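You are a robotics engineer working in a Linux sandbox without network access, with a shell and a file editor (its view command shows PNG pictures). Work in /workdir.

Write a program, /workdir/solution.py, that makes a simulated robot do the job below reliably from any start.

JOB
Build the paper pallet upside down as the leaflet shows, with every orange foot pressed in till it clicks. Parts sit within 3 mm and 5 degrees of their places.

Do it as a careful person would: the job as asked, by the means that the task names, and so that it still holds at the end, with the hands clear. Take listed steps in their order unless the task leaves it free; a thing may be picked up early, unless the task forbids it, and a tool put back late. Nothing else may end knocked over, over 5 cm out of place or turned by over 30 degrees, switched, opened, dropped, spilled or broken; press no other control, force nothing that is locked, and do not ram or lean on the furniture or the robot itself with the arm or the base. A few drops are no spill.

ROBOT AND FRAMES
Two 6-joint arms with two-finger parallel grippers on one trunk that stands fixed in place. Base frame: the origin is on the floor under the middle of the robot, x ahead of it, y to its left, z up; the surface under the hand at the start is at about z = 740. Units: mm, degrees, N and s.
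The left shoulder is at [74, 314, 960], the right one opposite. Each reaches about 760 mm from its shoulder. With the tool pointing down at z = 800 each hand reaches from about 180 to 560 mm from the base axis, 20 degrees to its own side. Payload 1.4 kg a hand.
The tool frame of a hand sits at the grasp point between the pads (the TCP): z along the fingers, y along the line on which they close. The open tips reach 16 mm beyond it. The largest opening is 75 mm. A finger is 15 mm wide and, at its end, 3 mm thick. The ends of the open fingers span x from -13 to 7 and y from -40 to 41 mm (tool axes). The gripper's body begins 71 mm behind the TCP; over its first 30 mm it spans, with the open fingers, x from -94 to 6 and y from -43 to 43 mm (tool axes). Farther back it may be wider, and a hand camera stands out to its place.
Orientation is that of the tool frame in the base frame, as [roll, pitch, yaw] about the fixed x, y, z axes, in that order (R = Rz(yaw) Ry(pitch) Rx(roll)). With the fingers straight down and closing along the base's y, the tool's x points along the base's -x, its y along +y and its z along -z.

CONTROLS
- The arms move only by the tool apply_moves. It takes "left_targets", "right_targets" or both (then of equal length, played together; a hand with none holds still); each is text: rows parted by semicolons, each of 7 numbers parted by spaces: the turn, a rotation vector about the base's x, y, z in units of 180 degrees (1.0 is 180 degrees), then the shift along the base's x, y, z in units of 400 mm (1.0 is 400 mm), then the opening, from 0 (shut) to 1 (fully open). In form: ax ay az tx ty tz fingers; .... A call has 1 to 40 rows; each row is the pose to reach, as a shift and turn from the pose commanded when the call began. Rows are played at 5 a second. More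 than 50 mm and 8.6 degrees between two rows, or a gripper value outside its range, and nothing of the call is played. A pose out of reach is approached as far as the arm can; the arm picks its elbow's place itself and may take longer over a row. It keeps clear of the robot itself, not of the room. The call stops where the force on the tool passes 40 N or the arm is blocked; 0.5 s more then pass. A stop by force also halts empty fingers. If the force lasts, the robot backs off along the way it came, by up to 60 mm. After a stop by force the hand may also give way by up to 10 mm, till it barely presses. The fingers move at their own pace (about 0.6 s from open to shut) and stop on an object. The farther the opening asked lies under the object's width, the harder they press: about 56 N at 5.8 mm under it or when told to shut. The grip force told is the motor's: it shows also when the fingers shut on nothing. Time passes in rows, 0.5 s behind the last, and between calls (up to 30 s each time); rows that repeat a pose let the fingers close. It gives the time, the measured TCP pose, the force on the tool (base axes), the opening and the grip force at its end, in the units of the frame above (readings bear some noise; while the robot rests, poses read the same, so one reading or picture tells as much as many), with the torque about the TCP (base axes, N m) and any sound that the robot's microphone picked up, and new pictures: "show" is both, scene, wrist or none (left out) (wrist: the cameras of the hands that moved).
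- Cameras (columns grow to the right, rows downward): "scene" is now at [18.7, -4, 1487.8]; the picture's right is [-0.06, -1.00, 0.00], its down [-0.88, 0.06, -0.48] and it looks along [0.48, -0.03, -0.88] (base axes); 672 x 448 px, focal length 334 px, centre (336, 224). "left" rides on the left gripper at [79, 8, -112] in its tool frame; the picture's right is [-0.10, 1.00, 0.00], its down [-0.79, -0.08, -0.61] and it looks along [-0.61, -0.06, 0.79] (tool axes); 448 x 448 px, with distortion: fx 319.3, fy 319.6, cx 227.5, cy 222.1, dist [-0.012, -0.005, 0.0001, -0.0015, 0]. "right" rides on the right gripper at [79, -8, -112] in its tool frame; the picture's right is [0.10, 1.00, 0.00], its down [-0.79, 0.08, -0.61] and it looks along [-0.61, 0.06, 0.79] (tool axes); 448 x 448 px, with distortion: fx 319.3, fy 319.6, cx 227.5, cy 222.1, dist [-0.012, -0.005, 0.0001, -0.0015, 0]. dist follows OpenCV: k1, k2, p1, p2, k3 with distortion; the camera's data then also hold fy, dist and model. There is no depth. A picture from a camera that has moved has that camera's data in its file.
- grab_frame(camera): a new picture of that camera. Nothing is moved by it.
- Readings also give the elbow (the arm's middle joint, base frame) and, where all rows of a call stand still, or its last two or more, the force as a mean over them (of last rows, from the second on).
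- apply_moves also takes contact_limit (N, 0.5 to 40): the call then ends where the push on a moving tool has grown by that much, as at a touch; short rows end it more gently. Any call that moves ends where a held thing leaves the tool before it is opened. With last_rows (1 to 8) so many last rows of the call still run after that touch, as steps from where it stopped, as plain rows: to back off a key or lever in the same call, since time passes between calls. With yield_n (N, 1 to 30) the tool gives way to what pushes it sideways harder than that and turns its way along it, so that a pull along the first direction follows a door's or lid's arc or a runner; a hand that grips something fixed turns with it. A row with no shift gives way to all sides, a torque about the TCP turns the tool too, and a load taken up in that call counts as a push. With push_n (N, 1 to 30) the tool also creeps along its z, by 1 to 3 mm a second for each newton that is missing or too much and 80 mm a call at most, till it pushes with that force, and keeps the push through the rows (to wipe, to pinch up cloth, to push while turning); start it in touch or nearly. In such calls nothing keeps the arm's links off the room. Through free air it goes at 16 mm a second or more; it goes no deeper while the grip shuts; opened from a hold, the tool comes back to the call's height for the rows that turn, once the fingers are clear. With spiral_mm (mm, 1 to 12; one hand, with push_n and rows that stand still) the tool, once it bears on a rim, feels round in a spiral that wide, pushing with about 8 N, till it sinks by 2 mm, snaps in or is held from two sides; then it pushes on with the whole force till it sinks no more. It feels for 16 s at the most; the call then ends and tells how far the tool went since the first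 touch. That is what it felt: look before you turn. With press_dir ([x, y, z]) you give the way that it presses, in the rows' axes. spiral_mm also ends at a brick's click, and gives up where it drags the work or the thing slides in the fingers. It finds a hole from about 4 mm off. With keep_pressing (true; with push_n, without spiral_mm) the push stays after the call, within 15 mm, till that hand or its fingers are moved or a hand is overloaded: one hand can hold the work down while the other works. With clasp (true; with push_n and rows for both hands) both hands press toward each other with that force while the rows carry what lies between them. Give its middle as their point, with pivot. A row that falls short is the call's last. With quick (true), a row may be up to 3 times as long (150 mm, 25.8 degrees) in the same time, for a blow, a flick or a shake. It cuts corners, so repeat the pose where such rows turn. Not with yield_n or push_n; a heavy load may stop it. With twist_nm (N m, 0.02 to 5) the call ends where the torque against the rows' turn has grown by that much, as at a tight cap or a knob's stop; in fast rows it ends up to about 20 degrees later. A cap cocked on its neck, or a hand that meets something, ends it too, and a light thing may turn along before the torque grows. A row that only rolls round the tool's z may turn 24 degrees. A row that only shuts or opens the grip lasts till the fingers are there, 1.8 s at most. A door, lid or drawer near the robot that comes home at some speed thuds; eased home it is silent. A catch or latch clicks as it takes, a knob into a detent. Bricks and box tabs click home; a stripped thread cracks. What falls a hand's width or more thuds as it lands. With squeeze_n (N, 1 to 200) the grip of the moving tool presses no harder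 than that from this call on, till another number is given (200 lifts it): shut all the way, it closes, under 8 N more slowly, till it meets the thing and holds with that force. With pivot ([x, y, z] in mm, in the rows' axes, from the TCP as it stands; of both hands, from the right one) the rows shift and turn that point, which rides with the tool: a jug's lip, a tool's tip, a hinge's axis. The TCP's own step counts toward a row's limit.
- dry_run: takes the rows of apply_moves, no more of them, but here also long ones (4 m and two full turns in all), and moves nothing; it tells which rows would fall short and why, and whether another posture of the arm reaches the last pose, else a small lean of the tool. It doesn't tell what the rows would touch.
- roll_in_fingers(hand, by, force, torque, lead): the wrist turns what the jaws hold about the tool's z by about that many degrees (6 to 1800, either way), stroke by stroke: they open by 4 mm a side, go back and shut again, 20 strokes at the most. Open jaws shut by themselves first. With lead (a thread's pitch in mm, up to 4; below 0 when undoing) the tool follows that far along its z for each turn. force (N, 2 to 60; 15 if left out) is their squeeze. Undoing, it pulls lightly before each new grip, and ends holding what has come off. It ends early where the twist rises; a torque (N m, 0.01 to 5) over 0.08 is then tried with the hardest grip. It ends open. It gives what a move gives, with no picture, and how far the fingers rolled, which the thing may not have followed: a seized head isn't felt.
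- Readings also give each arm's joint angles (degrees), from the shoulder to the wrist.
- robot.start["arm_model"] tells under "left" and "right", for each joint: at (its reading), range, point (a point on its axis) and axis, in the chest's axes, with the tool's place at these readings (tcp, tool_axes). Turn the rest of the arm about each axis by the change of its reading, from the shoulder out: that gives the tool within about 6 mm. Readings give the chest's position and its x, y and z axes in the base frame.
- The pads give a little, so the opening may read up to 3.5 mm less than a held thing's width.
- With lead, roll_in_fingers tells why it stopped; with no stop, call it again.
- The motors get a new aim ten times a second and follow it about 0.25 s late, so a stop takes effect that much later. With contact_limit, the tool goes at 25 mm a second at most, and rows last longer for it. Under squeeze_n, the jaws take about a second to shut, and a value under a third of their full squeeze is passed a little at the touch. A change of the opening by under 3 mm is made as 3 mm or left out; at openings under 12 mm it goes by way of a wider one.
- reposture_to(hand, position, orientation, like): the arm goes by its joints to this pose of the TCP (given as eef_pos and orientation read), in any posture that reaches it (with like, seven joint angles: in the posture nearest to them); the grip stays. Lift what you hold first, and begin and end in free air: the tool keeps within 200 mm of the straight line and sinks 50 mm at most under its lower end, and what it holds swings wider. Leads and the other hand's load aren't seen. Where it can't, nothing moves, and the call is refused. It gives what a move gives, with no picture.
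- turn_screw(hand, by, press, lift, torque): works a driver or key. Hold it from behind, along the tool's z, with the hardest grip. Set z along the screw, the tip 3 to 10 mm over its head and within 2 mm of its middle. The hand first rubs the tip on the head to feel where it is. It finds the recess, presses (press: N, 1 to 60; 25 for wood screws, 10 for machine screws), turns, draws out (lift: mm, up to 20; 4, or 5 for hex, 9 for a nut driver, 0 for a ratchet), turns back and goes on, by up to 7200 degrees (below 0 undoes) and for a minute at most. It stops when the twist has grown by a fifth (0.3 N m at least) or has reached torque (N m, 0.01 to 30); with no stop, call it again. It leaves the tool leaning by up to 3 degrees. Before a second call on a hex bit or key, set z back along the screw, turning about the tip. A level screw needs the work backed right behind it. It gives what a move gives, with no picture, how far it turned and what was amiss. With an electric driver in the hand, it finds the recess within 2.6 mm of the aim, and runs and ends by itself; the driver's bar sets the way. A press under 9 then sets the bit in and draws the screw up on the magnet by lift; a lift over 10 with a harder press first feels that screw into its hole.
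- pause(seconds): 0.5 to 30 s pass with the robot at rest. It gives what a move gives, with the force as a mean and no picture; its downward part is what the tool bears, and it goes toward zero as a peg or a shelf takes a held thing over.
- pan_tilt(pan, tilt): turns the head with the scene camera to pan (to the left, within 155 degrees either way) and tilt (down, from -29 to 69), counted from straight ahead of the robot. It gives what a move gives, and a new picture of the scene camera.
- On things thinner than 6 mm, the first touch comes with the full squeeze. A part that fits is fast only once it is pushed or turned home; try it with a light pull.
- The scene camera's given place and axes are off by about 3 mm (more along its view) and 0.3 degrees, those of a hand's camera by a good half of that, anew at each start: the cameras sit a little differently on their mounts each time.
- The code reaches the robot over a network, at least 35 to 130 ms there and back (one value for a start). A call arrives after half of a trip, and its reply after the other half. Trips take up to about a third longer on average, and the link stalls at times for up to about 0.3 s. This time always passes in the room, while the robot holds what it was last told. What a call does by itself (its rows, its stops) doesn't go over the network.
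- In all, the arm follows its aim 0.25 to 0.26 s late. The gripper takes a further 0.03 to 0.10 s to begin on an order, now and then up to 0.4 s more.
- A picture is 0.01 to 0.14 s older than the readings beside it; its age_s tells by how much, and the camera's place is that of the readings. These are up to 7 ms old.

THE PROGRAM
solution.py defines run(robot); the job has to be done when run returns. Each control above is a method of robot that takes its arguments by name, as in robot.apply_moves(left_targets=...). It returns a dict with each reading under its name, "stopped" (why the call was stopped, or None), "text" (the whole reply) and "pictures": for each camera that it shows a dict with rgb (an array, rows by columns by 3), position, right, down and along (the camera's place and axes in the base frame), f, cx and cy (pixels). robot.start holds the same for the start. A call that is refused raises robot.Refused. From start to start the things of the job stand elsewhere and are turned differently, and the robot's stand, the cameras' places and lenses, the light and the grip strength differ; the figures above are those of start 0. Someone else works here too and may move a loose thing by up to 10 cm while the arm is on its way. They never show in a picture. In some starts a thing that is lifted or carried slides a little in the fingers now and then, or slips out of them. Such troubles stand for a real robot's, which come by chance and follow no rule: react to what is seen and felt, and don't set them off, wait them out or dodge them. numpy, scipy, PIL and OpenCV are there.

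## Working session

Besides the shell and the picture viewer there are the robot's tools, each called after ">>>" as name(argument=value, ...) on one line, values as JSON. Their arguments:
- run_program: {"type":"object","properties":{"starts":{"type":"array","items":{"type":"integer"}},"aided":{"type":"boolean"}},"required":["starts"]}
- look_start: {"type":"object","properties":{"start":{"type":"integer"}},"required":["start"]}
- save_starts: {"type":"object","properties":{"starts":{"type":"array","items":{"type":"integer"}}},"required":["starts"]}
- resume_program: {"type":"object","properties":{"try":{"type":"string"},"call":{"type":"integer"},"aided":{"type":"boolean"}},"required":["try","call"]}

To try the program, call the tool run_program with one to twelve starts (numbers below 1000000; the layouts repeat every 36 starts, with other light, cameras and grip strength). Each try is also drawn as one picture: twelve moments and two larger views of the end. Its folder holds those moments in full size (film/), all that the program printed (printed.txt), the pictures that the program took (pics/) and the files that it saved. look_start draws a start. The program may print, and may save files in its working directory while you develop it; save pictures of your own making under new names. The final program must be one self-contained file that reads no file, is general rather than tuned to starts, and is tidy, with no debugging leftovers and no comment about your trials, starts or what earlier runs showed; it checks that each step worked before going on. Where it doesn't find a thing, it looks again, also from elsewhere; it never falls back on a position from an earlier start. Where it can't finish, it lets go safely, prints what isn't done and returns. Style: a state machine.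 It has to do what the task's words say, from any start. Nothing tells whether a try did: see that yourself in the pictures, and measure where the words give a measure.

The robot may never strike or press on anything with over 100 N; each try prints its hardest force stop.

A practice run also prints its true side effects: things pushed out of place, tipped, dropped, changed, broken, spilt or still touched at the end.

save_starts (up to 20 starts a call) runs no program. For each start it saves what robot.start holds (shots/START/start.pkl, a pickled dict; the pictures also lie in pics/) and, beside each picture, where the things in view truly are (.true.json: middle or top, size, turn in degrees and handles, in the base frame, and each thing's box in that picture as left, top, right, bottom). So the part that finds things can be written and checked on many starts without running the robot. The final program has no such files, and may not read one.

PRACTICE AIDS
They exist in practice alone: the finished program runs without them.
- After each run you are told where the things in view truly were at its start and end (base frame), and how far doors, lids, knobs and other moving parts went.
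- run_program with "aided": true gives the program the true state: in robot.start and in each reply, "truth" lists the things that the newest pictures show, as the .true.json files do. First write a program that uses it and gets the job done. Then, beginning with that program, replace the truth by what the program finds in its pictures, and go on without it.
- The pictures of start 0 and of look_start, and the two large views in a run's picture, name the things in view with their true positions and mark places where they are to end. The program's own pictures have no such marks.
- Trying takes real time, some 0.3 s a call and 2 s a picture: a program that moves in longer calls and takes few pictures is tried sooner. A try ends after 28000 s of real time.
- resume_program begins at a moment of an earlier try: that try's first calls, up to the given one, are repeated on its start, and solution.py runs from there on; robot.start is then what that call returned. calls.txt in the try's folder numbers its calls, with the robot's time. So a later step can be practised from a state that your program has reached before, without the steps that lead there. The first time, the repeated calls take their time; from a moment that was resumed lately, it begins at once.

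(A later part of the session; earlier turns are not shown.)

View /workdir/dev/a.png

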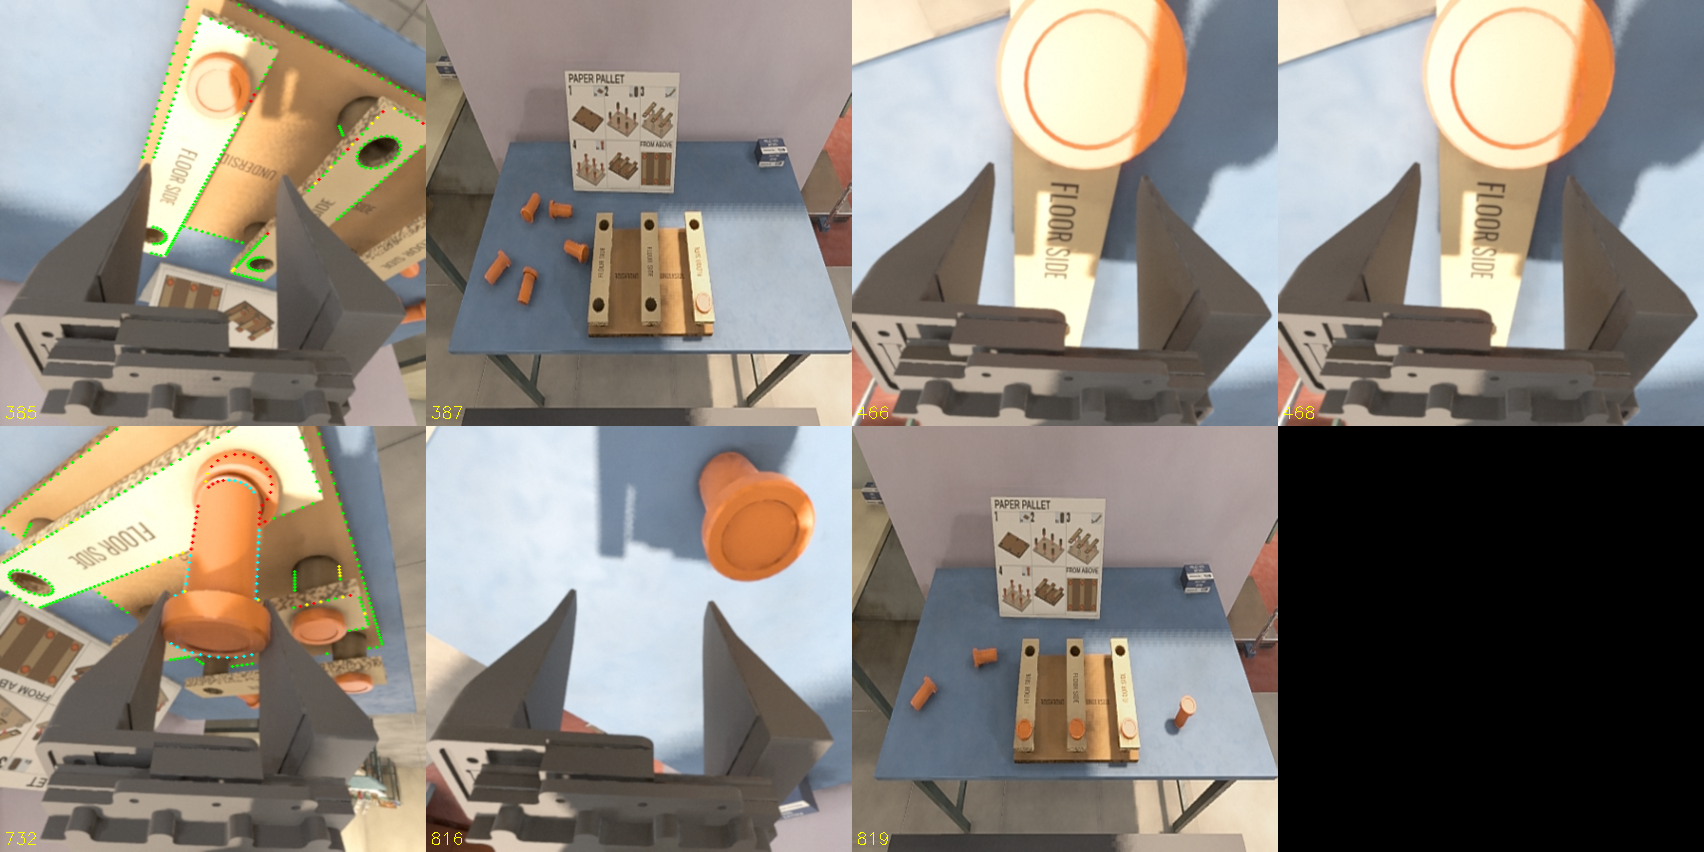

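```bash
cd /workdir && wc -l src/*.py && cat src/g_pallet.py
```

```text
   150 src/a_geom.py
   246 src/b_arm.py
   200 src/c_parts.py
   307 src/d_view.py
   173 src/e_plan.py
   174 src/f_survey.py
   253 src/g_pallet.py
   291 src/h_planner.py
   406 src/i_hand.py
   221 src/j_job.py
  2421 total


# ------------------------------------------------------------------ pallet

STEPS = ("core", "runner", "foot")
CORE_SEAT = DECK_HALF[2] - RECESS_DEPTH + CORE_HALF
RUNNER_SEAT = CORE_SEAT + CORE_HALF - RUNNER_BORE_DEPTH + RUNNER_HALF[2]
FOOT_SEAT = RUNNER_SEAT + RUNNER_HALF[2] - FLANGE_UNDER
MARKS = {"core": [(0, 0, -CORE_HALF), (0, 0, CORE_HALF)], "runner": [(-HOLE_OUT, 0, 0), (HOLE_OUT, 0, 0)],
         "foot": [(0, 0, FLANGE_UNDER)]}
PLAY = {"core": 1.3, "runner": 1.0, "foot": 0.0}
MARGINS = {"core": 0.0, "runner": 4.0, "foot": 0.0}  # A touch on its end tips a seated runner off.
LET_GO = {"core": 0.0, "runner": 0.0, "foot": 38.0}
FIRST_TOUCH = {"core": RECESS_DEPTH, "runner": RUNNER_BORE_DEPTH, "foot": FOOT_HALF + FLANGE_UNDER - LET_GO["foot"]}


class Slot:
    """A place of the finished pallet, the slots that it rests on, and the part that fills it."""

    def __init__(self, kind, deck, on_deck, supports=()):
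        self.kind, self.deck, self.on_deck, self.supports = kind, deck, on_deck, supports
        self.part, self.clicked, self.presses = None, False, 0
        self.seen_empty, self.best_match, self.alarms = False, 0.0, 0

    @property
    def at(self):
        return self.deck.at @ self.on_deck

    @property
    def release(self):
        """The pose in which the hand lets the part go."""
        return raised(self.at, LET_GO[self.kind])

    @property
    def aim(self):
        """The pose of release, as the parts beneath truly lie."""
        aim, beneath = self.release, [slot.part for slot in self.supports]
        if self.kind == "runner":
            first, second = (core.place for core in beneath)
            aim = pose(np.r_[(first + second)[:2] / 2, aim[2, 3]], rot_z(heading(second - first)))
        elif self.kind == "foot":
            aim[:2, 3] = min(carry(beneath[0].at, MARKS["runner"]), key=lambda hole: np.linalg.norm(hole - aim[:3, 3]))[:2]
        return aim

    def trial(self, part, failed):
        """The pose to aim the part at, ever farther to alternate sides after so many failed tries."""
        way = rot_z(heading(self.at[:3, 0]) + (180 if self.kind == "runner" else 137) * failed)[:, 0]
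        return shifted(nearest_pose(part, self.aim), way * min(1.8 * failed, 1.2 + 0.5 * failed))

    def heights(self, part):
        """How far the part's marks lie above the pose of release."""
        return carry(part.at, MARKS[self.kind])[:, 2] - carry(nearest_pose(part, self.release), MARKS[self.kind])[:, 2]

    def holds(self, part):
        """Whether the part sits in this slot, as far as pictures can tell."""
        off = carry(part.at, MARKS[self.kind]) - carry(nearest_pose(part, self.at), MARKS[self.kind])
        return np.linalg.norm(off[:, :2], axis=1).max() < 6 and off[:, 2].max() < {"core": 4, "runner": 3, "foot": 8}[self.kind]

    def settled(self, part):
        """The part's pose as far as this slot allows it."""
        middle = np.r_[self.aim[:2, 3], self.at[2, 3]]
        off = (part.place - middle) * [1, 1, 0]
        return pose(middle + unit(off) * min(np.linalg.norm(off), PLAY[self.kind]), rot_z(heading(part.at[:, 0])))

    def guesses(self):
        """The poses that a part may have come to here: seated, on the rim, or caught in it askew."""
        poses = [self.at, raised(self.at, {"core": RECESS_DEPTH, "runner": RUNNER_BORE_DEPTH, "foot": 30}[self.kind])]
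        for out, up, tilt, ways in ((5, 5, 15, SPINS[::4]), (21, 4, 61, SPINS[::2])) if self.kind == "core" else ():
            poses += [nudged(self.at, np.r_[out * way + up * UP, tilt * np.cross(UP, way)]) for way in ways[:, :3, 0]]
        return poses

    def shows(self, view):
        """What the hole for a core or a foot shows: "hole" if it is plainly empty, "foot", or None."""
        if self.kind == "core":
            return "hole" if shows_floor(view, self.at[:3, 3] - CORE_HALF * UP) else None
        top = raised(self.supports[0].part.at, RUNNER_HALF[2])
        pixels = view.pixels(np.vstack([np.r_[self.aim[:2, 3], top[2, 3]], carry(top, [(x, 18, 0) for x in (-70, 0, 70)])]))
        light, redness = view.sample(view.light, pixels), view.sample(view.redness, pixels)
        return "hole" if light[0] < np.median(light[1:]) - 1.05 else "foot" if redness[0] > 0.45 else None

    @property
    def ready(self):
        return self.part is None and all(support.part for support in self.supports)

    def fill(self, part):
        if self.part:
            self.part.margin = 0.0
        self.part, self.clicked, self.presses, self.best_match = part, False, 0, 0.0
        if part:
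            part.at, part.margin = self.settled(part), MARGINS[self.kind]


def pallet_slots(deck):
    cores = {(x, y): Slot("core", deck, pose((x, y, CORE_SEAT))) for x, y in HOLES}
    runners = {x: Slot("runner", deck, pose((x, 0, RUNNER_SEAT), rot_z(90)), [cores[x, -HOLE_OUT], cores[x, HOLE_OUT]])
               for x in COLUMNS}
    return [*cores.values(), *runners.values()] + [Slot("foot", deck, pose((x, y, FOOT_SEAT)), [runners[x]]) for x, y in HOLES]


def nearest_pose(part, at):
    """Of the poses that look just like `at`, the one nearest to the part's own."""
    if part.kind in ("deck", "runner"):
        return at if at[:3, 0] @ part.at[:3, 0] > 0 else at @ pose(turn=rot_z(180))
    reversed_ = part.kind == "core" and part.axis @ at[:3, 2] < 0
    return pose(at[:3, 3], swing(part.axis, -at[:3, 2] if reversed_ else at[:3, 2]) @ part.at[:3, :3])


class World:
    """What is known of the table: its outline, the leaflet, the deck, the parts and the pallet's slots."""

    def __init__(self):
        self.outline = self.leaflet = self.deck = self.deck_found = None
        self.parts, self.slots, self.doubted = [], [], []
        self.scene_error, self.jolted = np.eye(4), False

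    @property
    def things(self):
        return [thing for thing in (self.deck, self.leaflet) if thing] + self.parts

    def seated(self):
        return [slot.part for slot in self.slots if slot.part]

    def loose(self, kind=None):
        return [part for part in self.parts if part not in self.seated() and kind in (None, part.kind)]

    def missing(self, kind):
        return COUNTS[kind] - sum(part.kind == kind for part in self.parts)

    def ground(self, place):
        """The point of the table or the deck beneath this place."""
        on_deck = self.deck.distance(np.r_[place[:2], self.deck.place[2]]) < 0
        return np.r_[place[:2], TABLE + 2 * DECK_HALF[2] * on_deck]

    def slot_at(self, part):
        """The slot, ready for its part, at which this part lies; or None."""
        return next((slot for slot in self.slots if slot.kind == part.kind and slot.ready
                     and np.linalg.norm(slot.at[:2, 3] - part.place[:2]) < 28 and part.place[2] > slot.at[2, 3] - 8), None)

    def forget(self, part):
        """Takes a part for missing, and all that rested on it for loose."""
        self.parts.remove(part)
        for slot in self.slots:
            if slot.part is part or not all(support.part for support in slot.supports):
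                slot.fill(None)

    def discover(self, view):
        """Finds table, leaflet and deck in a picture of the scene camera, and how that camera sits."""
        self.outline = table_outline(view)
        if self.outline is None:
            return False
        survey = Survey(view, self.outline)
        self.leaflet = survey.leaflet()
        self.deck = survey.find("deck", self.things)
        if self.deck:
            given = view.camera
            mount = Freedom(None, view.eye, np.diag([2.5, 2.5, 4, 0.25, 0.25, 0.25]))
            Fit(view, [self.deck], [mount, Freedom.level([self.deck], 20, 2)]).refine((3, 2, 2))
            self.scene_error, view.camera = inverse(given) @ view.camera, given
            self.slots, self.deck_found = pallet_slots(self.deck), self.deck.at
        return self.deck is not None

    def follow_deck(self, survey):
        """Notices if the deck has been moved; tells whether it was found."""
        deck, riders = Part("deck", self.deck.at), self.seated()
        fit = Fit(survey.view, [deck], [Freedom.level([deck], 4, 1.5)], self.parts).refine((4, 3, 2, 2))
        if fit.share(deck) < 0.55:
            deck = survey.find("deck", [thing for thing in self.things if thing not in [self.deck] + riders])
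            if deck is None:
                return False
        motion = nearest_pose(self.deck, deck.at) @ inverse(self.deck.at)
        corners = self.deck.hulls()[0]
        say("deck", np.abs(carry(motion, corners) - corners).max(), fit.share(fit.parts[0]))  #DEV
        if np.abs(carry(motion, corners) - corners).max() > 1.5:
            for thing in [self.deck] + riders:
                thing.at = motion @ thing.at
        self.jolted = False
        return True

    def looks_seated(self, slot, view):
        """Whether the scene camera still shows the slot's part; a core under a runner shows only through the hole."""
        if slot.kind == "foot":
            return slot.shows(view) != "hole"
        if any(slot in other.supports for other in self.slots if other.part):
            holes = [other for other in self.slots if other.ready and np.allclose(other.on_deck[:2, 3], slot.on_deck[:2, 3])]
            return all(hole.shows(view) for hole in holes)
        part = Part(slot.kind, slot.part.at)
        others = [thing for thing in self.things if thing is not slot.part]
        fit = Fit(view, [part], [Freedom.level([part], 1.5, 1)], others).refine((3, 2, 2))
        slot.best_match = max(slot.best_match, fit.share(part))
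        return fit.shown[0] < 12 or fit.share(part) > max(0.45, slot.best_match - 0.22)

    def follow_seated(self, view):
        """Forgets the parts that no longer look seated, unless their slots have often raised this alarm."""
        for slot in self.slots[::-1]:
            if slot.part and slot.alarms < 3 and not self.looks_seated(slot, view):
                say("lost", slot.kind, slot.part.place, "seated", slot.best_match)  #DEV
                slot.alarms += 1
                self.forget(slot.part)

    def follow_loose(self, view, held):
        """Fits the loose parts to a picture, and forgets those that aren't where they were."""
        for part in [part for part in self.loose() if part not in held]:
            at = part.at
            fit = Fit(view, [part], [Freedom.level([part], 4, 4)], self.things).refine((3, 2, 2))
            if np.linalg.norm(part.place - at[:3, 3]) < 3:
                part.at = at
            if fit.shown[0] > 12 and fit.share(part) < 0.6:
                say("lost", part.kind, at[:3, 3], fit.shown, fit.matched)  #DEV
                self.forget(part)

    def seek_in_slot(self, view, slot):
        """The part that lies unknown at this slot, or None."""
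        middle = slot.at[None, :3, 3]
        if any(part.distance(middle)[0] < 10 or part.hides(view.eye, middle, 10, 0)[0] for part in self.loose()):
            return None
        if slot.kind != "runner" and slot.shows(view) != {"core": None, "foot": "foot"}[slot.kind]:
            return None
        parts = [Part(slot.kind, at) for at in slot.guesses()]
        fits = [Fit(view, [part], [Freedom.level([part], 1.5, 1.5)], self.things).refine((2, 2)) for part in parts]
        shares = [fit.matched[0] / max(fit.shown[0], 20) for fit in fits]
        shares[0] += 0.15
        if max(shares) > {"core": 0.55, "runner": 0.75, "foot": 0.0}[slot.kind]:
            say("found in slot", slot.kind, slot.at[:3, 3], np.array(shares) * 100)  #DEV
            return parts[np.argmax(shares)]
        return None

    def seek_parts(self, survey):
        """Looks for the missing parts: in the slots, then on the table and the deck."""
        for slot in self.slots:
            part = slot.ready and not slot.seen_empty and self.missing(slot.kind) and self.seek_in_slot(survey.view, slot)
            if part:
                self.parts.append(part)
        for kind in ("foot", "runner", "core"):
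            while self.missing(kind):
                part = survey.find(kind, self.things, self.doubted)
                if part is None:
                    break
                say("found", part.kind, part.place, part.axis, round(survey.last, 2))  #DEV
                part.seen_from = survey.view.eye
                self.parts.append(part)

    def update(self, view, held):
        """Brings all up to date from a picture of the scene camera; tells whether the deck was found."""
        if self.deck is None and not self.discover(view):
            return False
        view.camera = view.camera @ self.scene_error
        survey = Survey(view, self.outline)
        if not self.follow_deck(survey):
            return False
        self.follow_seated(view)
        self.follow_loose(view, held)
        self.seek_parts(survey)
        return True
```

```bash
cd /workdir && cat src/j_job.py
```

```text
# --------------------------------------------------------------------- job

MOST_TRANSFERS, MOST_MISHAPS, MOST_SEARCHES, MOST_PULLS, MOST_PRESSES = 80, 30, 4, 5, 4
HEAD_POSES = [dict(pan=0, tilt=58), dict(pan=-20, tilt=52), dict(pan=20, tilt=52)]


class Job:
    """The state machine: each state does one step, checks it, and gives the next state."""

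    def __init__(self, robot):
        self.troubles = (Mishap, robot.Refused)
        self.link, self.world = Link(robot), World()
        self.hands = [Hand(self.link, side, self.world) for side in SIDES]
        self.planner = Planner(self.hands, self.world)
        self.transfer = self.failed = None
        self.uncalibrated = list(self.hands)
        self.transfers = self.mishaps = self.searches = self.pulls = 0

    def run(self):
        state = self.prepare
        while state:
            say("==", state.__name__)  #DEV
            checkpoint(self, state)  #DEV
            try:
                state = state()
            except self.troubles as trouble:
                print("Trouble:", trouble)
                say("TROUBLE", trouble)  #DEV
                self.failed, self.mishaps = state, self.mishaps + 1
                spare = MOST_MISHAPS - self.mishaps
                state = self.recover if spare > 0 else self.give_up if spare > -3 else self.report

    def prepare(self):
        for hand in self.hands:
            hand.follow([PARKED], rest=2)
        self.link.call("pan_tilt", **HEAD_POSES[0])
        return self.survey

    def survey(self):
        """With both arms out of the way, sees where everything lies."""
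        for hand in self.hands:
            hand.park()
        if not self.world.update(self.link.view("scene"), [hand.held for hand in self.hands]):
            self.link.call("pan_tilt", **HEAD_POSES[(self.mishaps + 1) % len(HEAD_POSES)])
            raise Mishap("the deck is not to be seen")
        compare_world(self.world)  #DEV
        if any(hand.held for hand in self.hands):
            return self.set_aside
        return self.calibrate if self.uncalibrated else self.plan

    def search(self):
        """Looks again from elsewhere for the parts that are missing or seem out of reach."""
        world = self.world
        self.searches += 1
        for part in world.loose():
            world.forget(part)
        del world.doubted[::2]
        for slot in world.slots:
            slot.seen_empty = False
        for head in HEAD_POSES[::-1]:
            self.link.call("pan_tilt", **head)
            world.update(self.link.view("scene"), [])
        for hand in self.hands:
            if any(map(world.missing, STEPS)):
                hand.sweep()
        return self.plan

    def calibrate(self):
        """Learns from pictures of the deck where each hand truly is."""
        while self.uncalibrated:
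            hand = self.uncalibrated[-1]
            side, hand.calibration = SIDES[hand.side], Calibration(hand.side)
            for x, y, z, yaw, pitch in ((-100, 80, 220, -20, 0), (-50, 150, 190, -70, 10), (-40, 60, 150, 10, 0)):
                hand.travel(pose(self.world.deck.place + [x, side * y, z], rot_z(side * yaw) @ rot_y(pitch) @ DOWN))
                hand.look()
            hand.park()
            self.uncalibrated.pop()
        return self.plan

    def plan(self):
        slots = [slot for slot in self.world.slots if slot.part is None]
        if not slots or self.transfers >= MOST_TRANSFERS:
            return self.press
        if self.pulls < MOST_PULLS:
            self.transfer = self.planner.deck_pull()
            self.pulls += 1 if self.transfer else MOST_PULLS
            if self.transfer:
                say("PULL", self.transfer.arm.side, self.transfer.take[:3, 3], self.transfer.goal[:3, 3] - self.world.deck.place, round(self.transfer.cost, 1))  #DEV
                return self.pull if self.transfer.part is self.world.deck else self.sight
        self.transfers += 1
        self.transfer = t = self.planner.next_transfer([slot for slot in slots if slot.kind == slots[0].kind])
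        if t: say("PLAN", t.part.kind, t.arm.side, t.part.place, "->", t.goal[:3, 3], "slot" if t.slot else "", "a%d l%d s%d k%d" % (t.grasp.along, t.grasp.lean, t.grasp.short, t.grasp.skew), round(t.cost, 1))  #DEV
        return self.sight if self.transfer else self.search if self.searches < MOST_SEARCHES else self.press

    def pull(self):
        self.transfer.arm.pull(self.transfer)
        return self.survey

    def sight(self):
        """Looks at the part from close by; one that already sits in a slot stays there."""
        hand, part = self.transfer.arm, self.transfer.part
        part.failures += 1
        hand.opening = self.transfer.grasp.opening
        hand.travel(backed_off(self.transfer.take))
        hand.find(part)
        slot = self.world.slot_at(part)
        if slot and slot.holds(part):
            slot.fill(part)
            return self.survey
        return {STROKE: self.rake, HOOK: self.pull}.get(self.transfer.grasp, self.take)

    def rake(self):
        self.transfer.arm.rake(self.transfer)
        return self.survey

    def take(self):
        self.transfer.arm.take(self.transfer)
        return self.seat if self.transfer.slot else self.set_down

    def set_down(self):
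        transfer = self.transfer
        transfer.arm.set_down(transfer.goal, transfer.put, transfer.grasp.opening)
        transfer.part.failures -= 1
        if transfer.grasp not in GRASPS[transfer.part.kind]:
            self.planner.fetched.append(transfer.part)
        return self.survey

    def seat(self):
        hand, slot, part = self.transfer.arm, self.transfer.slot, self.transfer.part
        slot.seen_empty = False
        if not hand.seat(slot, self.transfer.put):
            raise Mishap("a %s does not go in" % part.kind)
        part.at = slot.settled(part)
        hand.let_go(self.transfer.grasp.opening)
        return self.check

    def check(self):
        """Sees whether the part that was let go sits in its slot."""
        hand, slot, part = self.transfer.arm, self.transfer.slot, self.transfer.part
        hand.look()
        if not hand.inspect(part):
            self.world.forget(part)
            raise Mishap("a %s is not where it was let go" % part.kind)
        compare(hand, part)  #DEV
        if not slot.holds(part):
            raise Mishap("a %s does not sit in its place" % part.kind)
        slot.fill(part)
        return self.survey

    def press(self):
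        """Presses each foot, and again while a click is lacking: a foot may have clicked as it was put in."""
        feet = [slot for slot in self.world.slots if slot.kind == "foot" and slot.part]
        most = MOST_PRESSES if self.link.clicks < len(feet) else 1
        slots = [slot for slot in feet if not slot.clicked and slot.presses < most]
        if not slots:
            return self.finish
        slot = min(slots, key=lambda slot: (slot.presses, -slot.at[1, 3]))
        slot.presses += 1
        choice = self.planner.press(slot)
        if choice:
            hand, tool = choice
            for other in self.hands:
                if other is not hand:
                    other.park()
            slot.clicked = hand.press(slot, tool)
            say("PRESSED", slot.at[:3, 3], slot.clicked, self.link.sounds)  #DEV
        return self.press

    def recover(self):
        """Lifts the hands clear, forgets a part that has left the fingers, and shuns the pose that failed."""
        if self.failed in (self.sight, self.take, self.rake, self.pull):
            self.transfer.arm.failed_poses.append(self.transfer.take)
        elif self.failed in (self.set_down, self.seat, self.check):
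            self.transfer.arm.failed_poses.append(self.transfer.put)
        for hand in self.hands:
            if hand.held and hand.width < self.transfer.grasp.width - 9:
                self.world.forget(hand.held)
                hand.held = None
            if np.abs(hand.q - PARKED).max() > 5 and hand.tool[2, 3] < TABLE + 180:
                hand.glide(raised(hand.tool, 40))
        return self.set_aside if self.transfer and self.transfer.arm.held and self.failed != self.set_aside else self.survey

    def set_aside(self):
        """Frees a hand that still holds a part after a mishap."""
        hand, grasp = self.transfer.arm, self.transfer.grasp
        aside = self.planner.set_aside(hand, grasp)
        if aside:
            hand.set_down(aside.goal, aside.put, grasp.opening)
        else:
            hand.set_down(self.transfer.origin, self.transfer.take, grasp.opening)
        return self.survey if self.mishaps < MOST_MISHAPS else self.press

    def give_up(self):
        """Puts down what is held, and presses the feet that are in."""
        for hand in self.hands:
            if hand.held and self.failed != self.set_aside:
                return self.set_aside
            if hand.held:
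                hand.unload()
        return self.press

    def finish(self):
        for hand in self.hands:
            hand.park()
        self.link.view("scene")  #DEV
        compare_world(self.world)  #DEV
        return self.report

    def report(self):
        slots = self.world.slots
        lacks = ["%d of the %s parts not in place" % (count, kind) for kind in STEPS
                 for count in [COUNTS[kind] - sum(slot.kind == kind and slot.part is not None for slot in slots)] if count]
        unclicked = COUNTS["foot"] - self.link.clicks
        lacks += ["%d feet not clicked in" % unclicked] * (unclicked > 0)
        print("Not done: " + ", ".join(lacks) if lacks else "The pallet is built, and all six feet clicked.")


def run(robot):
    Job(robot).run()
```

```bash
cd /workdir && cat src/i_hand.py
```

```text
# -------------------------------------------------------------------- hand

PARKED = np.array([-75.0, 0, 95, 85, 90, -30])
SQUEEZE = 25.0
CARRY_HEIGHT = TABLE + 165  # A runner that tips in the fingers still passes over the cores.
TIP_CREEP = 7.0  # The fingertips creep outward by so much as they bear on a foot.
WIDE = (10, 6, 4, 3, 2, 2)
SWEEP = [(330, 0, 0), (480, 40, 15), (590, 150, 35), (600, 380, 35), (500, 580, 25), (420, 300, 5), (270, 560, 0), (250, 250, -10)]


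class Entry:
    """How a kind of part goes in: tipped about its end, so that one edge catches, then slid home and set upright."""

    def __init__(self, end, lean, start, finish, within):
        self.end, self.lean, self.start, self.finish, self.within = pose(end * UP), lean, start, finish, within

    def pose(self, level, way, along, height, lean=1.0):
        """The pose of the part's end: so far along the way, with its lowest edge so high."""
        edge = CORE_RADIUS * math.sin(math.radians(lean * self.lean)) * np.linalg.norm(way)
        return nudged(level @ self.end, np.r_[along * way + (height + edge) * UP, lean * self.lean * np.cross(UP, way)])


ENTRIES = {"core": Entry(-CORE_HALF, 12, -2.5, 1.5, 2.2), "runner": Entry(-RUNNER_HALF[2], 8, 1.2, -1.0, 1.2),
           "foot": Entry(-FOOT_HALF, 0, 0, 0, 1.4)}


class Hand(Arm):
    """An arm with its camera and the part that it holds."""

    def __init__(self, link, side, world):
        super().__init__(link, side)
        self.world = world
        self.held = self.hold = self.sight = None

    @property
    def obstacles(self):
        return [thing for thing in self.world.things if thing is not self.held] + ROBOT_BODY

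    def view(self):
        """A picture from the hand with the gripper masked, and the camera's pose on the tool."""
        view, tool = self.link.view(self.side), self.tool
        mount = inverse(self.read_pose()) @ view.camera
        view.camera = tool @ mount
        finger = [(x, y, z) for z, back, front, inner, outer in finger_rows(self.width)
                  for x in (back, front + 1) for y in (inner - 2, outer + 2)]
        finger += [(x, self.width / 2 + y, FINGER_END + 2) for x in (-7, 7) for y in (-2, 5)]
        body = [(x, y, z) for x in (-96, 8) for y in (-62, 62) for z in (-62, -90)]
        for solid in (finger, np.array(finger) * [1, -1, 1], body):
            paint(view.free, view.pixels(carry(tool, solid)), 0)
        return view, mount

    def follow_held(self, view):
        """Fits the held part's pose between the fingers, then masks it."""
        part, tool = self.held, self.tool
        axes = np.kron(np.eye(2), tool[:3, :3].T)
        part.at = tool @ self.hold
        end_on = part.kind == "foot" and angle_between(part.axis, view.eye - part.place) < 12
        spreads = ([1.5, 2, 1.5, 0.7, 1.5, 0.7], [10 if part.kind == "runner" else 6, 2, 6] + ([0.7] * 3 if end_on else [3, 10, 3]))
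        best_fit(view, part, [Freedom([part], tool[:3, 3], axes * np.c_[spread]) for spread in spreads], self.world.things)
        self.hold = inverse(tool) @ part.at
        view.free[widened(view.covered_by(part), 2) > 0] = 0

    def fit_surroundings(self, view, loaded):
        """Fits the camera and the things near it, leaving out parts that don't match; also tells if most did."""
        world, tool = self.world, self.tool
        doubt = self.calibration.doubt(self.q, self.way) + loaded * np.diag([1.5, 1.5, 2.5, 0.3, 0.3, 0.3]) ** 2
        camera = Freedom(None, tool[:3, 3], np.linalg.cholesky(doubt).T)
        parts = [part for part in world.parts if part is not self.held and np.linalg.norm(part.place - tool[:3, 3]) < 300]
        screens = [thing for thing in world.things if thing is not self.held and thing not in [world.deck] + parts]
        expected = 0
        for attempt in range(3):
            riders = [part for part in parts if part in world.seated()]
            freedoms = [Freedom.level([world.deck] + riders, 2, 0.5)] * world.jolted
            freedoms += [Freedom.level([part], *((0.7, 0.3) if part in riders else (3, 3))) for part in parts]
            fit = Fit(view, [world.deck] + parts, [camera] + freedoms, screens)
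            (fit.search() if np.trace(doubt[:3, :3]) > 60 else fit).refine(WIDE)
            expected = max(expected, fit.shown.sum())
            wrong = [part for part, shown in zip(parts, fit.shown[1:]) if shown > 3 and fit.count(part) < 0.55 * shown]
            if not wrong or attempt == 2:
                break
            fit.undo()
            parts, screens = [part for part in parts if part not in wrong], screens + wrong
        return fit, not fit.contradicts(world.deck) and (expected < 25 or fit.matched.sum() > 0.35 * expected)

    def look(self, loaded=False):
        """Learns from a picture where the tool and the things round it truly are; looks twice if it makes no sense."""
        world, deck_before, trust = self.world, self.world.deck.at, self.calibration.P.copy()
        for last in (False, True):
            view, mount = self.view()
            if self.held:
                self.follow_held(view)
            fit, plausible = self.fit_surroundings(view, loaded)
            note("look", view, fit)  #DEV
            say("   look" + " IMPLAUSIBLE" * (not plausible), " ".join("%s%d/%d" % (p.kind[0], m, s) for p, m, s in zip(fit.parts, fit.matched, fit.shown) if s), twist_between(self.tool, view.camera @ inverse(mount)))  #DEV
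            if plausible or last:
                break
            fit.undo()
            self.calibration.distrust()
            self.link.call("pause", seconds=0.5)
        vague = last and fit.matched.sum() < 50
        if vague or fit.contradicts(world.deck):
            fit.undo()
            self.calibration.P = trust
        if fit.contradicts(world.deck):
            raise Mishap("the deck is not where it was")
        seen, self.sight = view.camera @ inverse(mount), fit
        for part in world.seated():
            if part not in fit.parts:
                part.at = world.deck.at @ inverse(deck_before) @ part.at
        if not loaded and not vague:
            self.calibration.learn(self.q, self.way, seen, fit.covariance(fit.freedoms[0]))
        if self.held:
            self.held.at = seen @ self.hold

    def match(self, part):
        """The share of a part's edges that the last picture bears out."""
        guess, others = Part(part.kind, part.at), [thing for thing in self.world.things if thing is not part]
        return Fit(self.sight.view, [guess], [Freedom.level([guess], 1.5, 1.5)], others).refine((4, 3, 2)).share(guess)

    def inspect(self, part):
        """Fits a part to the last picture, allowing that it is raised or tilted; tells whether it is there."""
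        tilt, slot = 2 if part.kind == "runner" else 6, self.world.slot_at(part)
        best = (0.0, part.at)
        for at in [part.at] + ([nearest_pose(part, at) for at in slot.guesses()] if slot else []):
            part.at = at
            freedoms = [Freedom.level([part], 1.5, 0.7, 0.5), Freedom.level([part], 3, 2, 4, tilt),
                        Freedom.level([part], 7, 4, 5, 2 * tilt)]
            share = best_fit(self.sight.view, part, freedoms[part.kind == "runner":], self.world.things)
            best = (share, part.at) if share > best[0] + 0.07 else best
            if best[0] > 0.75:
                break
        part.at = best[1]
        return best[0] > (0.8 if slot and slot.kind == "core" and slot.shows(self.sight.view) else 0.6)

    def inspect_propped(self, part):
        """Tries whether a part lies on or against others; tells whether it was found so."""
        best = (0.6, None)
        for at in part.propped():
            guess = Part(part.kind, at)
            fit = Fit(self.sight.view, [guess], [Freedom.level([guess], 5, 4, 7, 8)],
                      [thing for thing in self.world.things if thing is not part]).refine(WIDE)
            if fit.count(guess) > 25 and guess.bottom > TABLE - 6:
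                best = max(best, (fit.share(guess), guess.at), key=lambda match: match[0])
        say("   propped", best[0], best[1] is not None and twist_between(part.at, best[1]))  #DEV
        if best[1] is not None:
            part.at, part.seen_from = best[1], None
        return best[1] is not None

    def find(self, part):
        """Makes sure where a loose part lies; one that is not there is forgotten."""
        self.look()
        world, slot = self.world, self.world.slot_at(part)
        if not slot:
            if part in self.sight.parts and self.sight.share(part) > 0.7:
                return
            others = [thing for thing in world.things if thing is not part]
            survey = Survey(self.sight.view, world.outline)
            found, quality = survey.likeliest(part.kind, survey.evidence(part.kind, others), world.ground(part.place), others)
            say("   refound", quality, found and (found.place, found.axis))  #DEV
            if quality > 0.72:
                part.at = nearest_pose(part, found.at)
                return
        if not self.inspect(part) and not self.inspect_propped(part):
            world.forget(part)
            world.doubted.append(part.place)
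            if slot:
                slot.seen_empty = True
            raise Mishap("a %s is not where it was" % part.kind)

    def sweep(self):
        """Looks over this side of the table from above for the missing parts, till one is found."""
        world, known = self.world, len(self.world.parts)
        for x, y, lean in SWEEP:
            place = np.array([x, y * SIDES[self.side], TABLE + 200])
            tool = pose(place, rot_z(heading(place - arm_base(self.side))) @ rot_y(-lean) @ DOWN)
            if len(world.parts) == known and np.isfinite(reach_costs(self, tool[None], self.opening, self.obstacles)[0]):
                self.travel(tool)
                self.look()
                world.seek_parts(Survey(self.sight.view, world.outline))
        self.park()

    def travel(self, goal):
        """Goes to a tool pose by the lowest way that keeps clear of all things."""
        balls = hand_balls(self.side, max(self.width, self.opening))
        if self.held:
            load = part_balls(self.held)
            balls = np.vstack([balls, np.c_[carry(self.hold, load[:, :3]), load[:, 3]]])
        start, ways = self.tool, []
        lowest = CARRY_HEIGHT if self.held and self.held.kind == "runner" else min(start[2, 3], goal[2, 3])
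        for level in lowest + np.arange(0, 301, 30):
            first, last = (raised(end, max(0.0, level - end[2, 3])) for end in (start, goal))
            rise, sink = self.line(start, first, 25), self.line(last, goal, 20)
            over = self.calibration.joints(last)
            path = np.clip([self.q] + rise + list(np.linspace(rise[-1], over, 24)) + sink, JOINT_LOW + 2, JOINT_HIGH - 2)
            tools = np.array([self.calibration.tool(q) for q in path])
            gaps = clearance(tools, balls, self.obstacles)
            run = np.r_[0, np.cumsum(np.linalg.norm(np.diff(tools[:, :3, 3], axis=0), axis=1))]
            wanted = np.minimum(22, np.minimum(gaps[0] + 0.15 * run, gaps[-1] + 0.15 * (run[-1] - run)))
            ways.append(((gaps - wanted).min(), np.vstack([path[1:len(rise) + 3], path[[-len(sink) - 1]], path[-len(sink) - 1:]])))
            if ways[-1][0] > -2:
                break
        lack, path = max(ways, key=lambda way: way[0])
        if lack < -2: say("   tight way", round(lack, 1))  #DEV
        if lack < -18:
            raise Mishap("the %s arm finds no clear way" % self.side)
        self.follow(path, rest=2)

    def park(self):
        if np.abs(self.q - PARKED).max() > 5:
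            self.travel(self.calibration.tool(PARKED))
        if self.held:
            self.held.at = self.tool @ self.hold

    def approach(self, goal, within):
        """Goes in to a pose, and once more with most of its miss taken off if it comes to rest too far from it."""
        start = self.tool
        self.glide(goal, 6, free=False)
        miss = goal[:3, 3] - self.tool[:3, 3]
        say("   approach", miss)  #DEV
        if np.linalg.norm(miss) > within:
            self.glide(nudged(goal, 0.6 * twist_between(goal, start)), 8, free=False)
            self.glide(shifted(goal, np.clip(0.65 * miss, -6, 6)), 6, free=False)
            say("   again", goal[:3, 3] - self.tool[:3, 3])  #DEV

    def take(self, transfer):
        """Grips and lifts the part that has just been found."""
        part, grasp = transfer.part, transfer.grasp
        grip = inverse(transfer.origin) @ transfer.take
        goal, change = part.at @ grip, twist_between(transfer.origin, part.at)
        gap = clearance(np.array([goal, backed_off(goal, 0.35)]), hand_balls(self.side, self.opening), self.obstacles).min()
        say("   found", change, "gap", round(gap, 1))  #DEV
        if np.linalg.norm(change[:3]) > 20 or np.linalg.norm(change[3:]) > 15 or gap < -3:
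            raise Mishap("a %s lies otherwise than planned" % part.kind)
        before = self.match(part)
        self.glide(backed_off(goal, 0.35))
        self.look()
        if self.match(part) < 0.7 * before:
            raise Mishap("a %s is gone from before the fingers" % part.kind)
        self.approach(part.at @ grip, 3.0)
        self.grip(0, 6, squeeze_n=SQUEEZE)
        say("   gripped", self.width)  #DEV
        if not grasp.width - 7 < self.width < grasp.width + 5 + abs(grasp.skew) / 3:
            self.let_go(grasp.opening)
            raise Mishap("the fingers missed a %s" % part.kind)
        self.held, self.hold = part, inverse(self.tool) @ part.at
        self.hold = nudged(self.hold, np.r_[0, -self.hold[1, 3], 0, 0, 0, 0] * (not grasp.skew))
        self.glide(raised(self.tool, 70))
        self.look()

    def let_go(self, opening):
        self.held = None
        self.grip(opening)
        self.glide(backed_off(self.tool))

    def unload(self):
        """As a last resort, lowers what is held over the deck till it touches, and lets go."""
        place = self.world.deck.place + [-60, 80 * SIDES[self.side], 200]
        with suppress(Mishap):
            self.travel(pose(place, rot_z(heading(place - arm_base(self.side))) @ rot_y(-15) @ DOWN))
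            drop = Part(self.held.kind, self.tool @ self.hold).bottom - self.world.ground(place)[2]
            self.play(self.line(self.tool, raised(self.tool, -drop), 5), contact_limit=12)
        self.let_go(72)

    def check_room(self, goal):
        """Makes sure that the hand, as it now holds its part, can bring it to this pose."""
        tool = goal @ inverse(self.hold)
        gap = clearance(tool[None], hand_balls(self.side, self.width), self.obstacles)[0]
        say("   room", round(gap, 1), np.linalg.norm(self.calibration.overreach(tool)))  #DEV
        if gap < -5 or np.linalg.norm(self.calibration.overreach(tool)) > 8:
            raise Mishap("a %s lies awkwardly in the fingers" % self.held.kind)

    def set_down(self, goal, put, opening):
        """Puts the held part down on a level surface, much as planned."""
        part = self.held
        self.travel(raised(put, 45))
        self.look()
        rest = Part(part.kind, put @ self.hold)
        if abs(goal[2, 2]) > 0.9:
            rest.at = nearest_pose(rest, goal)
        floor = Part(part.kind, goal).bottom
        rest.at = raised(rest.at, floor - rest.bottom)
        self.check_room(rest.at)
        for sink in (3, 8):
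            self.glide(raised(rest.at, -sink) @ inverse(self.hold), 5, free=False)
            self.look(loaded=True)
            say("   down", twist_between(rest.at, part.at), round(part.bottom - floor, 1))  #DEV
            if part.bottom < floor + 2:
                break
        part.at = part.at_rest(floor)
        self.let_go(opening)

    def way_in(self, slot):
        """The direction in which the held part can best be tipped over its slot; zero if in none."""
        level, entry = nearest_pose(self.held, slot.aim), ENTRIES[slot.kind]
        ways = [sense * level[:3, 1] for sense in (-1, 1)] if slot.kind == "runner" else SPINS[::2, :3, 0]
        tools = np.array([entry.pose(level, way, 0, 0) for way in ways]) @ inverse(self.hold @ entry.end)
        costs = reach_costs(self, tools, self.width, self.obstacles)
        return ways[costs.argmin()] if entry.lean and np.isfinite(costs.min()) else np.zeros(3)

    def seat(self, slot, put):
        """Brings the held part into its slot, trying again with each miss taken off; tells whether it is in."""
        part, entry, touch = self.held, ENTRIES[slot.kind], FIRST_TOUCH[slot.kind]
        self.travel(raised(put, touch + 45))
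        self.look()
        way, offset, misses, tries = self.way_in(slot), np.zeros(6), 0, 0
        say("   way", way, way @ self.tool[:3, :3])  #DEV
        for attempt in range(20):
            level = slot.trial(part, tries)
            self.check_room(level)
            command = nudged(entry.pose(level, way, entry.start, touch + 4), offset) @ inverse(self.hold @ entry.end)
            joints = self.calibration.joints(command)
            self.descend(command, 16)
            self.look()
            level, grip = slot.trial(part, tries), inverse(self.hold @ entry.end)
            miss = twist_between(entry.pose(level, way, entry.start, touch + 4), part.at @ entry.end)
            error = twist_between(self.calibration.tool(joints) @ inverse(grip), part.at @ entry.end)
            offset += (-error - offset) * (0.7 if attempt else 1) * [1, 1, 1, 0, 0, slot.kind == "runner"]
            off = np.linalg.norm(miss[:2]) + HOLE_OUT * abs(math.radians(miss[5])) * (slot.kind == "runner")
            say("   hover", attempt, "miss", miss, "error", error, self.force)  #DEV
            compare(self, part)  #DEV
            if error[2] > 16:
                return False
            misses += 1
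            if off > entry.within * (0.8 + 0.2 * misses):
                continue
            depth = touch - 12 if slot.kind == "foot" else -3
            steps = [(entry.start, depth, 1), (entry.finish, depth, 1), (0, depth, 0)] if way.any() else [(0, depth, 0)]
            poses = [self.tool] + [entry.pose(level, way, *step) @ grip for step in steps]
            poses[1] = shifted(poses[1], miss[:3] * [1, 1, 0])
            self.follow([q for a, b in zip(poses, poses[1:]) for q in self.line(a, b, 3.5)], free=False)
            self.world.jolted, misses, tries = True, 0, tries + 1
            self.look(loaded=True)
            say("   peck", attempt, twist_between(nearest_pose(part, slot.aim), part.at), slot.heights(part), self.force)  #DEV
            compare(self, part)  #DEV
            if slot.heights(part).max() < touch - (3.5 if slot.kind == "runner" else 6):
                if slot.kind == "foot":
                    self.glide(raised(poses[-1], -depth), 6, free=False)
                return True
            if tries > 6:
                break
        return False

    def press(self, slot, tool):
        """Presses a foot with the shut fingers, harder and harder till it clicks; tells whether it did."""
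        touch = inverse(slot.part.at) @ tool
        self.opening = 0
        self.travel(backed_off(tool, 0.6))
        self.look()
        middle = slot.part.at @ touch
        tool = shifted(middle, TIP_CREEP * unit((arm_base(self.side) - slot.part.place) * [1, 1, 0]))
        self.glide(raised(tool, 22))
        self.approach(raised(tool, 7), 3.5)
        self.glide(raised(self.tool, -10), 3, free=False)
        light, clicks = self.aim, self.link.clicks
        with suppress(Mishap):  # The arm stops by itself where it can press no harder.
            for force in range(12, 37, 2 + 2 * slot.presses):
                self.play([light + self.bearing(force)] * 2)
                say("   force", force, self.force, (self.tool - middle)[:3, 3])  #DEV
                slid = np.linalg.norm((self.tool - middle)[:3, 3] / [10, 10, 14]) > 1
                if self.link.clicks > clicks or slid or np.linalg.norm(self.force) > 34:
                    break
            self.play([light] * 2)
        self.glide(backed_off(tool, 0.6))
        return self.link.clicks > clicks

    def rake(self, transfer):
        """Strokes the part that has just been found toward the robot."""
        moved = transfer.part.place - transfer.origin[:3, 3]
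        if np.linalg.norm(moved) > 20:
            raise Mishap("a %s lies otherwise than planned" % transfer.part.kind)
        self.glide(raised(shifted(transfer.take, moved), 25))
        self.look()
        moved = transfer.part.place - transfer.origin[:3, 3]
        self.glide(raised(shifted(transfer.take, moved), -3), 4, free=False)
        say("   hooked", transfer.take[:3, 3] + moved - self.tool[:3, 3], self.force)  #DEV
        self.link.view(self.side)  #DEV
        self.glide(shifted(transfer.put, moved), 4, free=False)
        say("   raked", transfer.put[:3, 3] + moved - self.tool[:3, 3], self.force)  #DEV
        self.link.view(self.side)  #DEV
        self.glide(raised(self.tool, 70))

    def pull(self, transfer):
        """Draws a board along with the shut fingers in one of its holes, making up for what the wrist yields."""
        board, hook = transfer.part, inverse(transfer.origin) @ transfer.take
        self.opening = 0
        self.travel(raised(board.at @ hook, 70))
        self.look()
        hook, by = board.at @ hook, (transfer.put - transfer.take)[:3, 3]
        if np.linalg.norm((hook - transfer.take)[:3, 3]) > 20:
            raise Mishap("a %s lies otherwise than planned" % board.kind)
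        self.glide(raised(hook, 35))
        self.approach(raised(hook, 20), 3.0)
        self.glide(hook, 5, free=False)
        way = unit(by)
        goal, extra = shifted(hook, by + (RECESS_RADIUS - 5) * way), 0.0
        for _ in range(3):
            self.glide(shifted(goal, extra * way), 4, free=False)
            short = (goal - self.tool)[:3, 3] @ way
            say("   pulled", short, goal[:3, 3] - self.tool[:3, 3], self.force)  #DEV
            if short < 4:
                break
            extra = min(extra + short, 30)
        self.glide(shifted(self.tool, -8 * way), 4, free=False)
        self.glide(raised(self.tool, 80))
```

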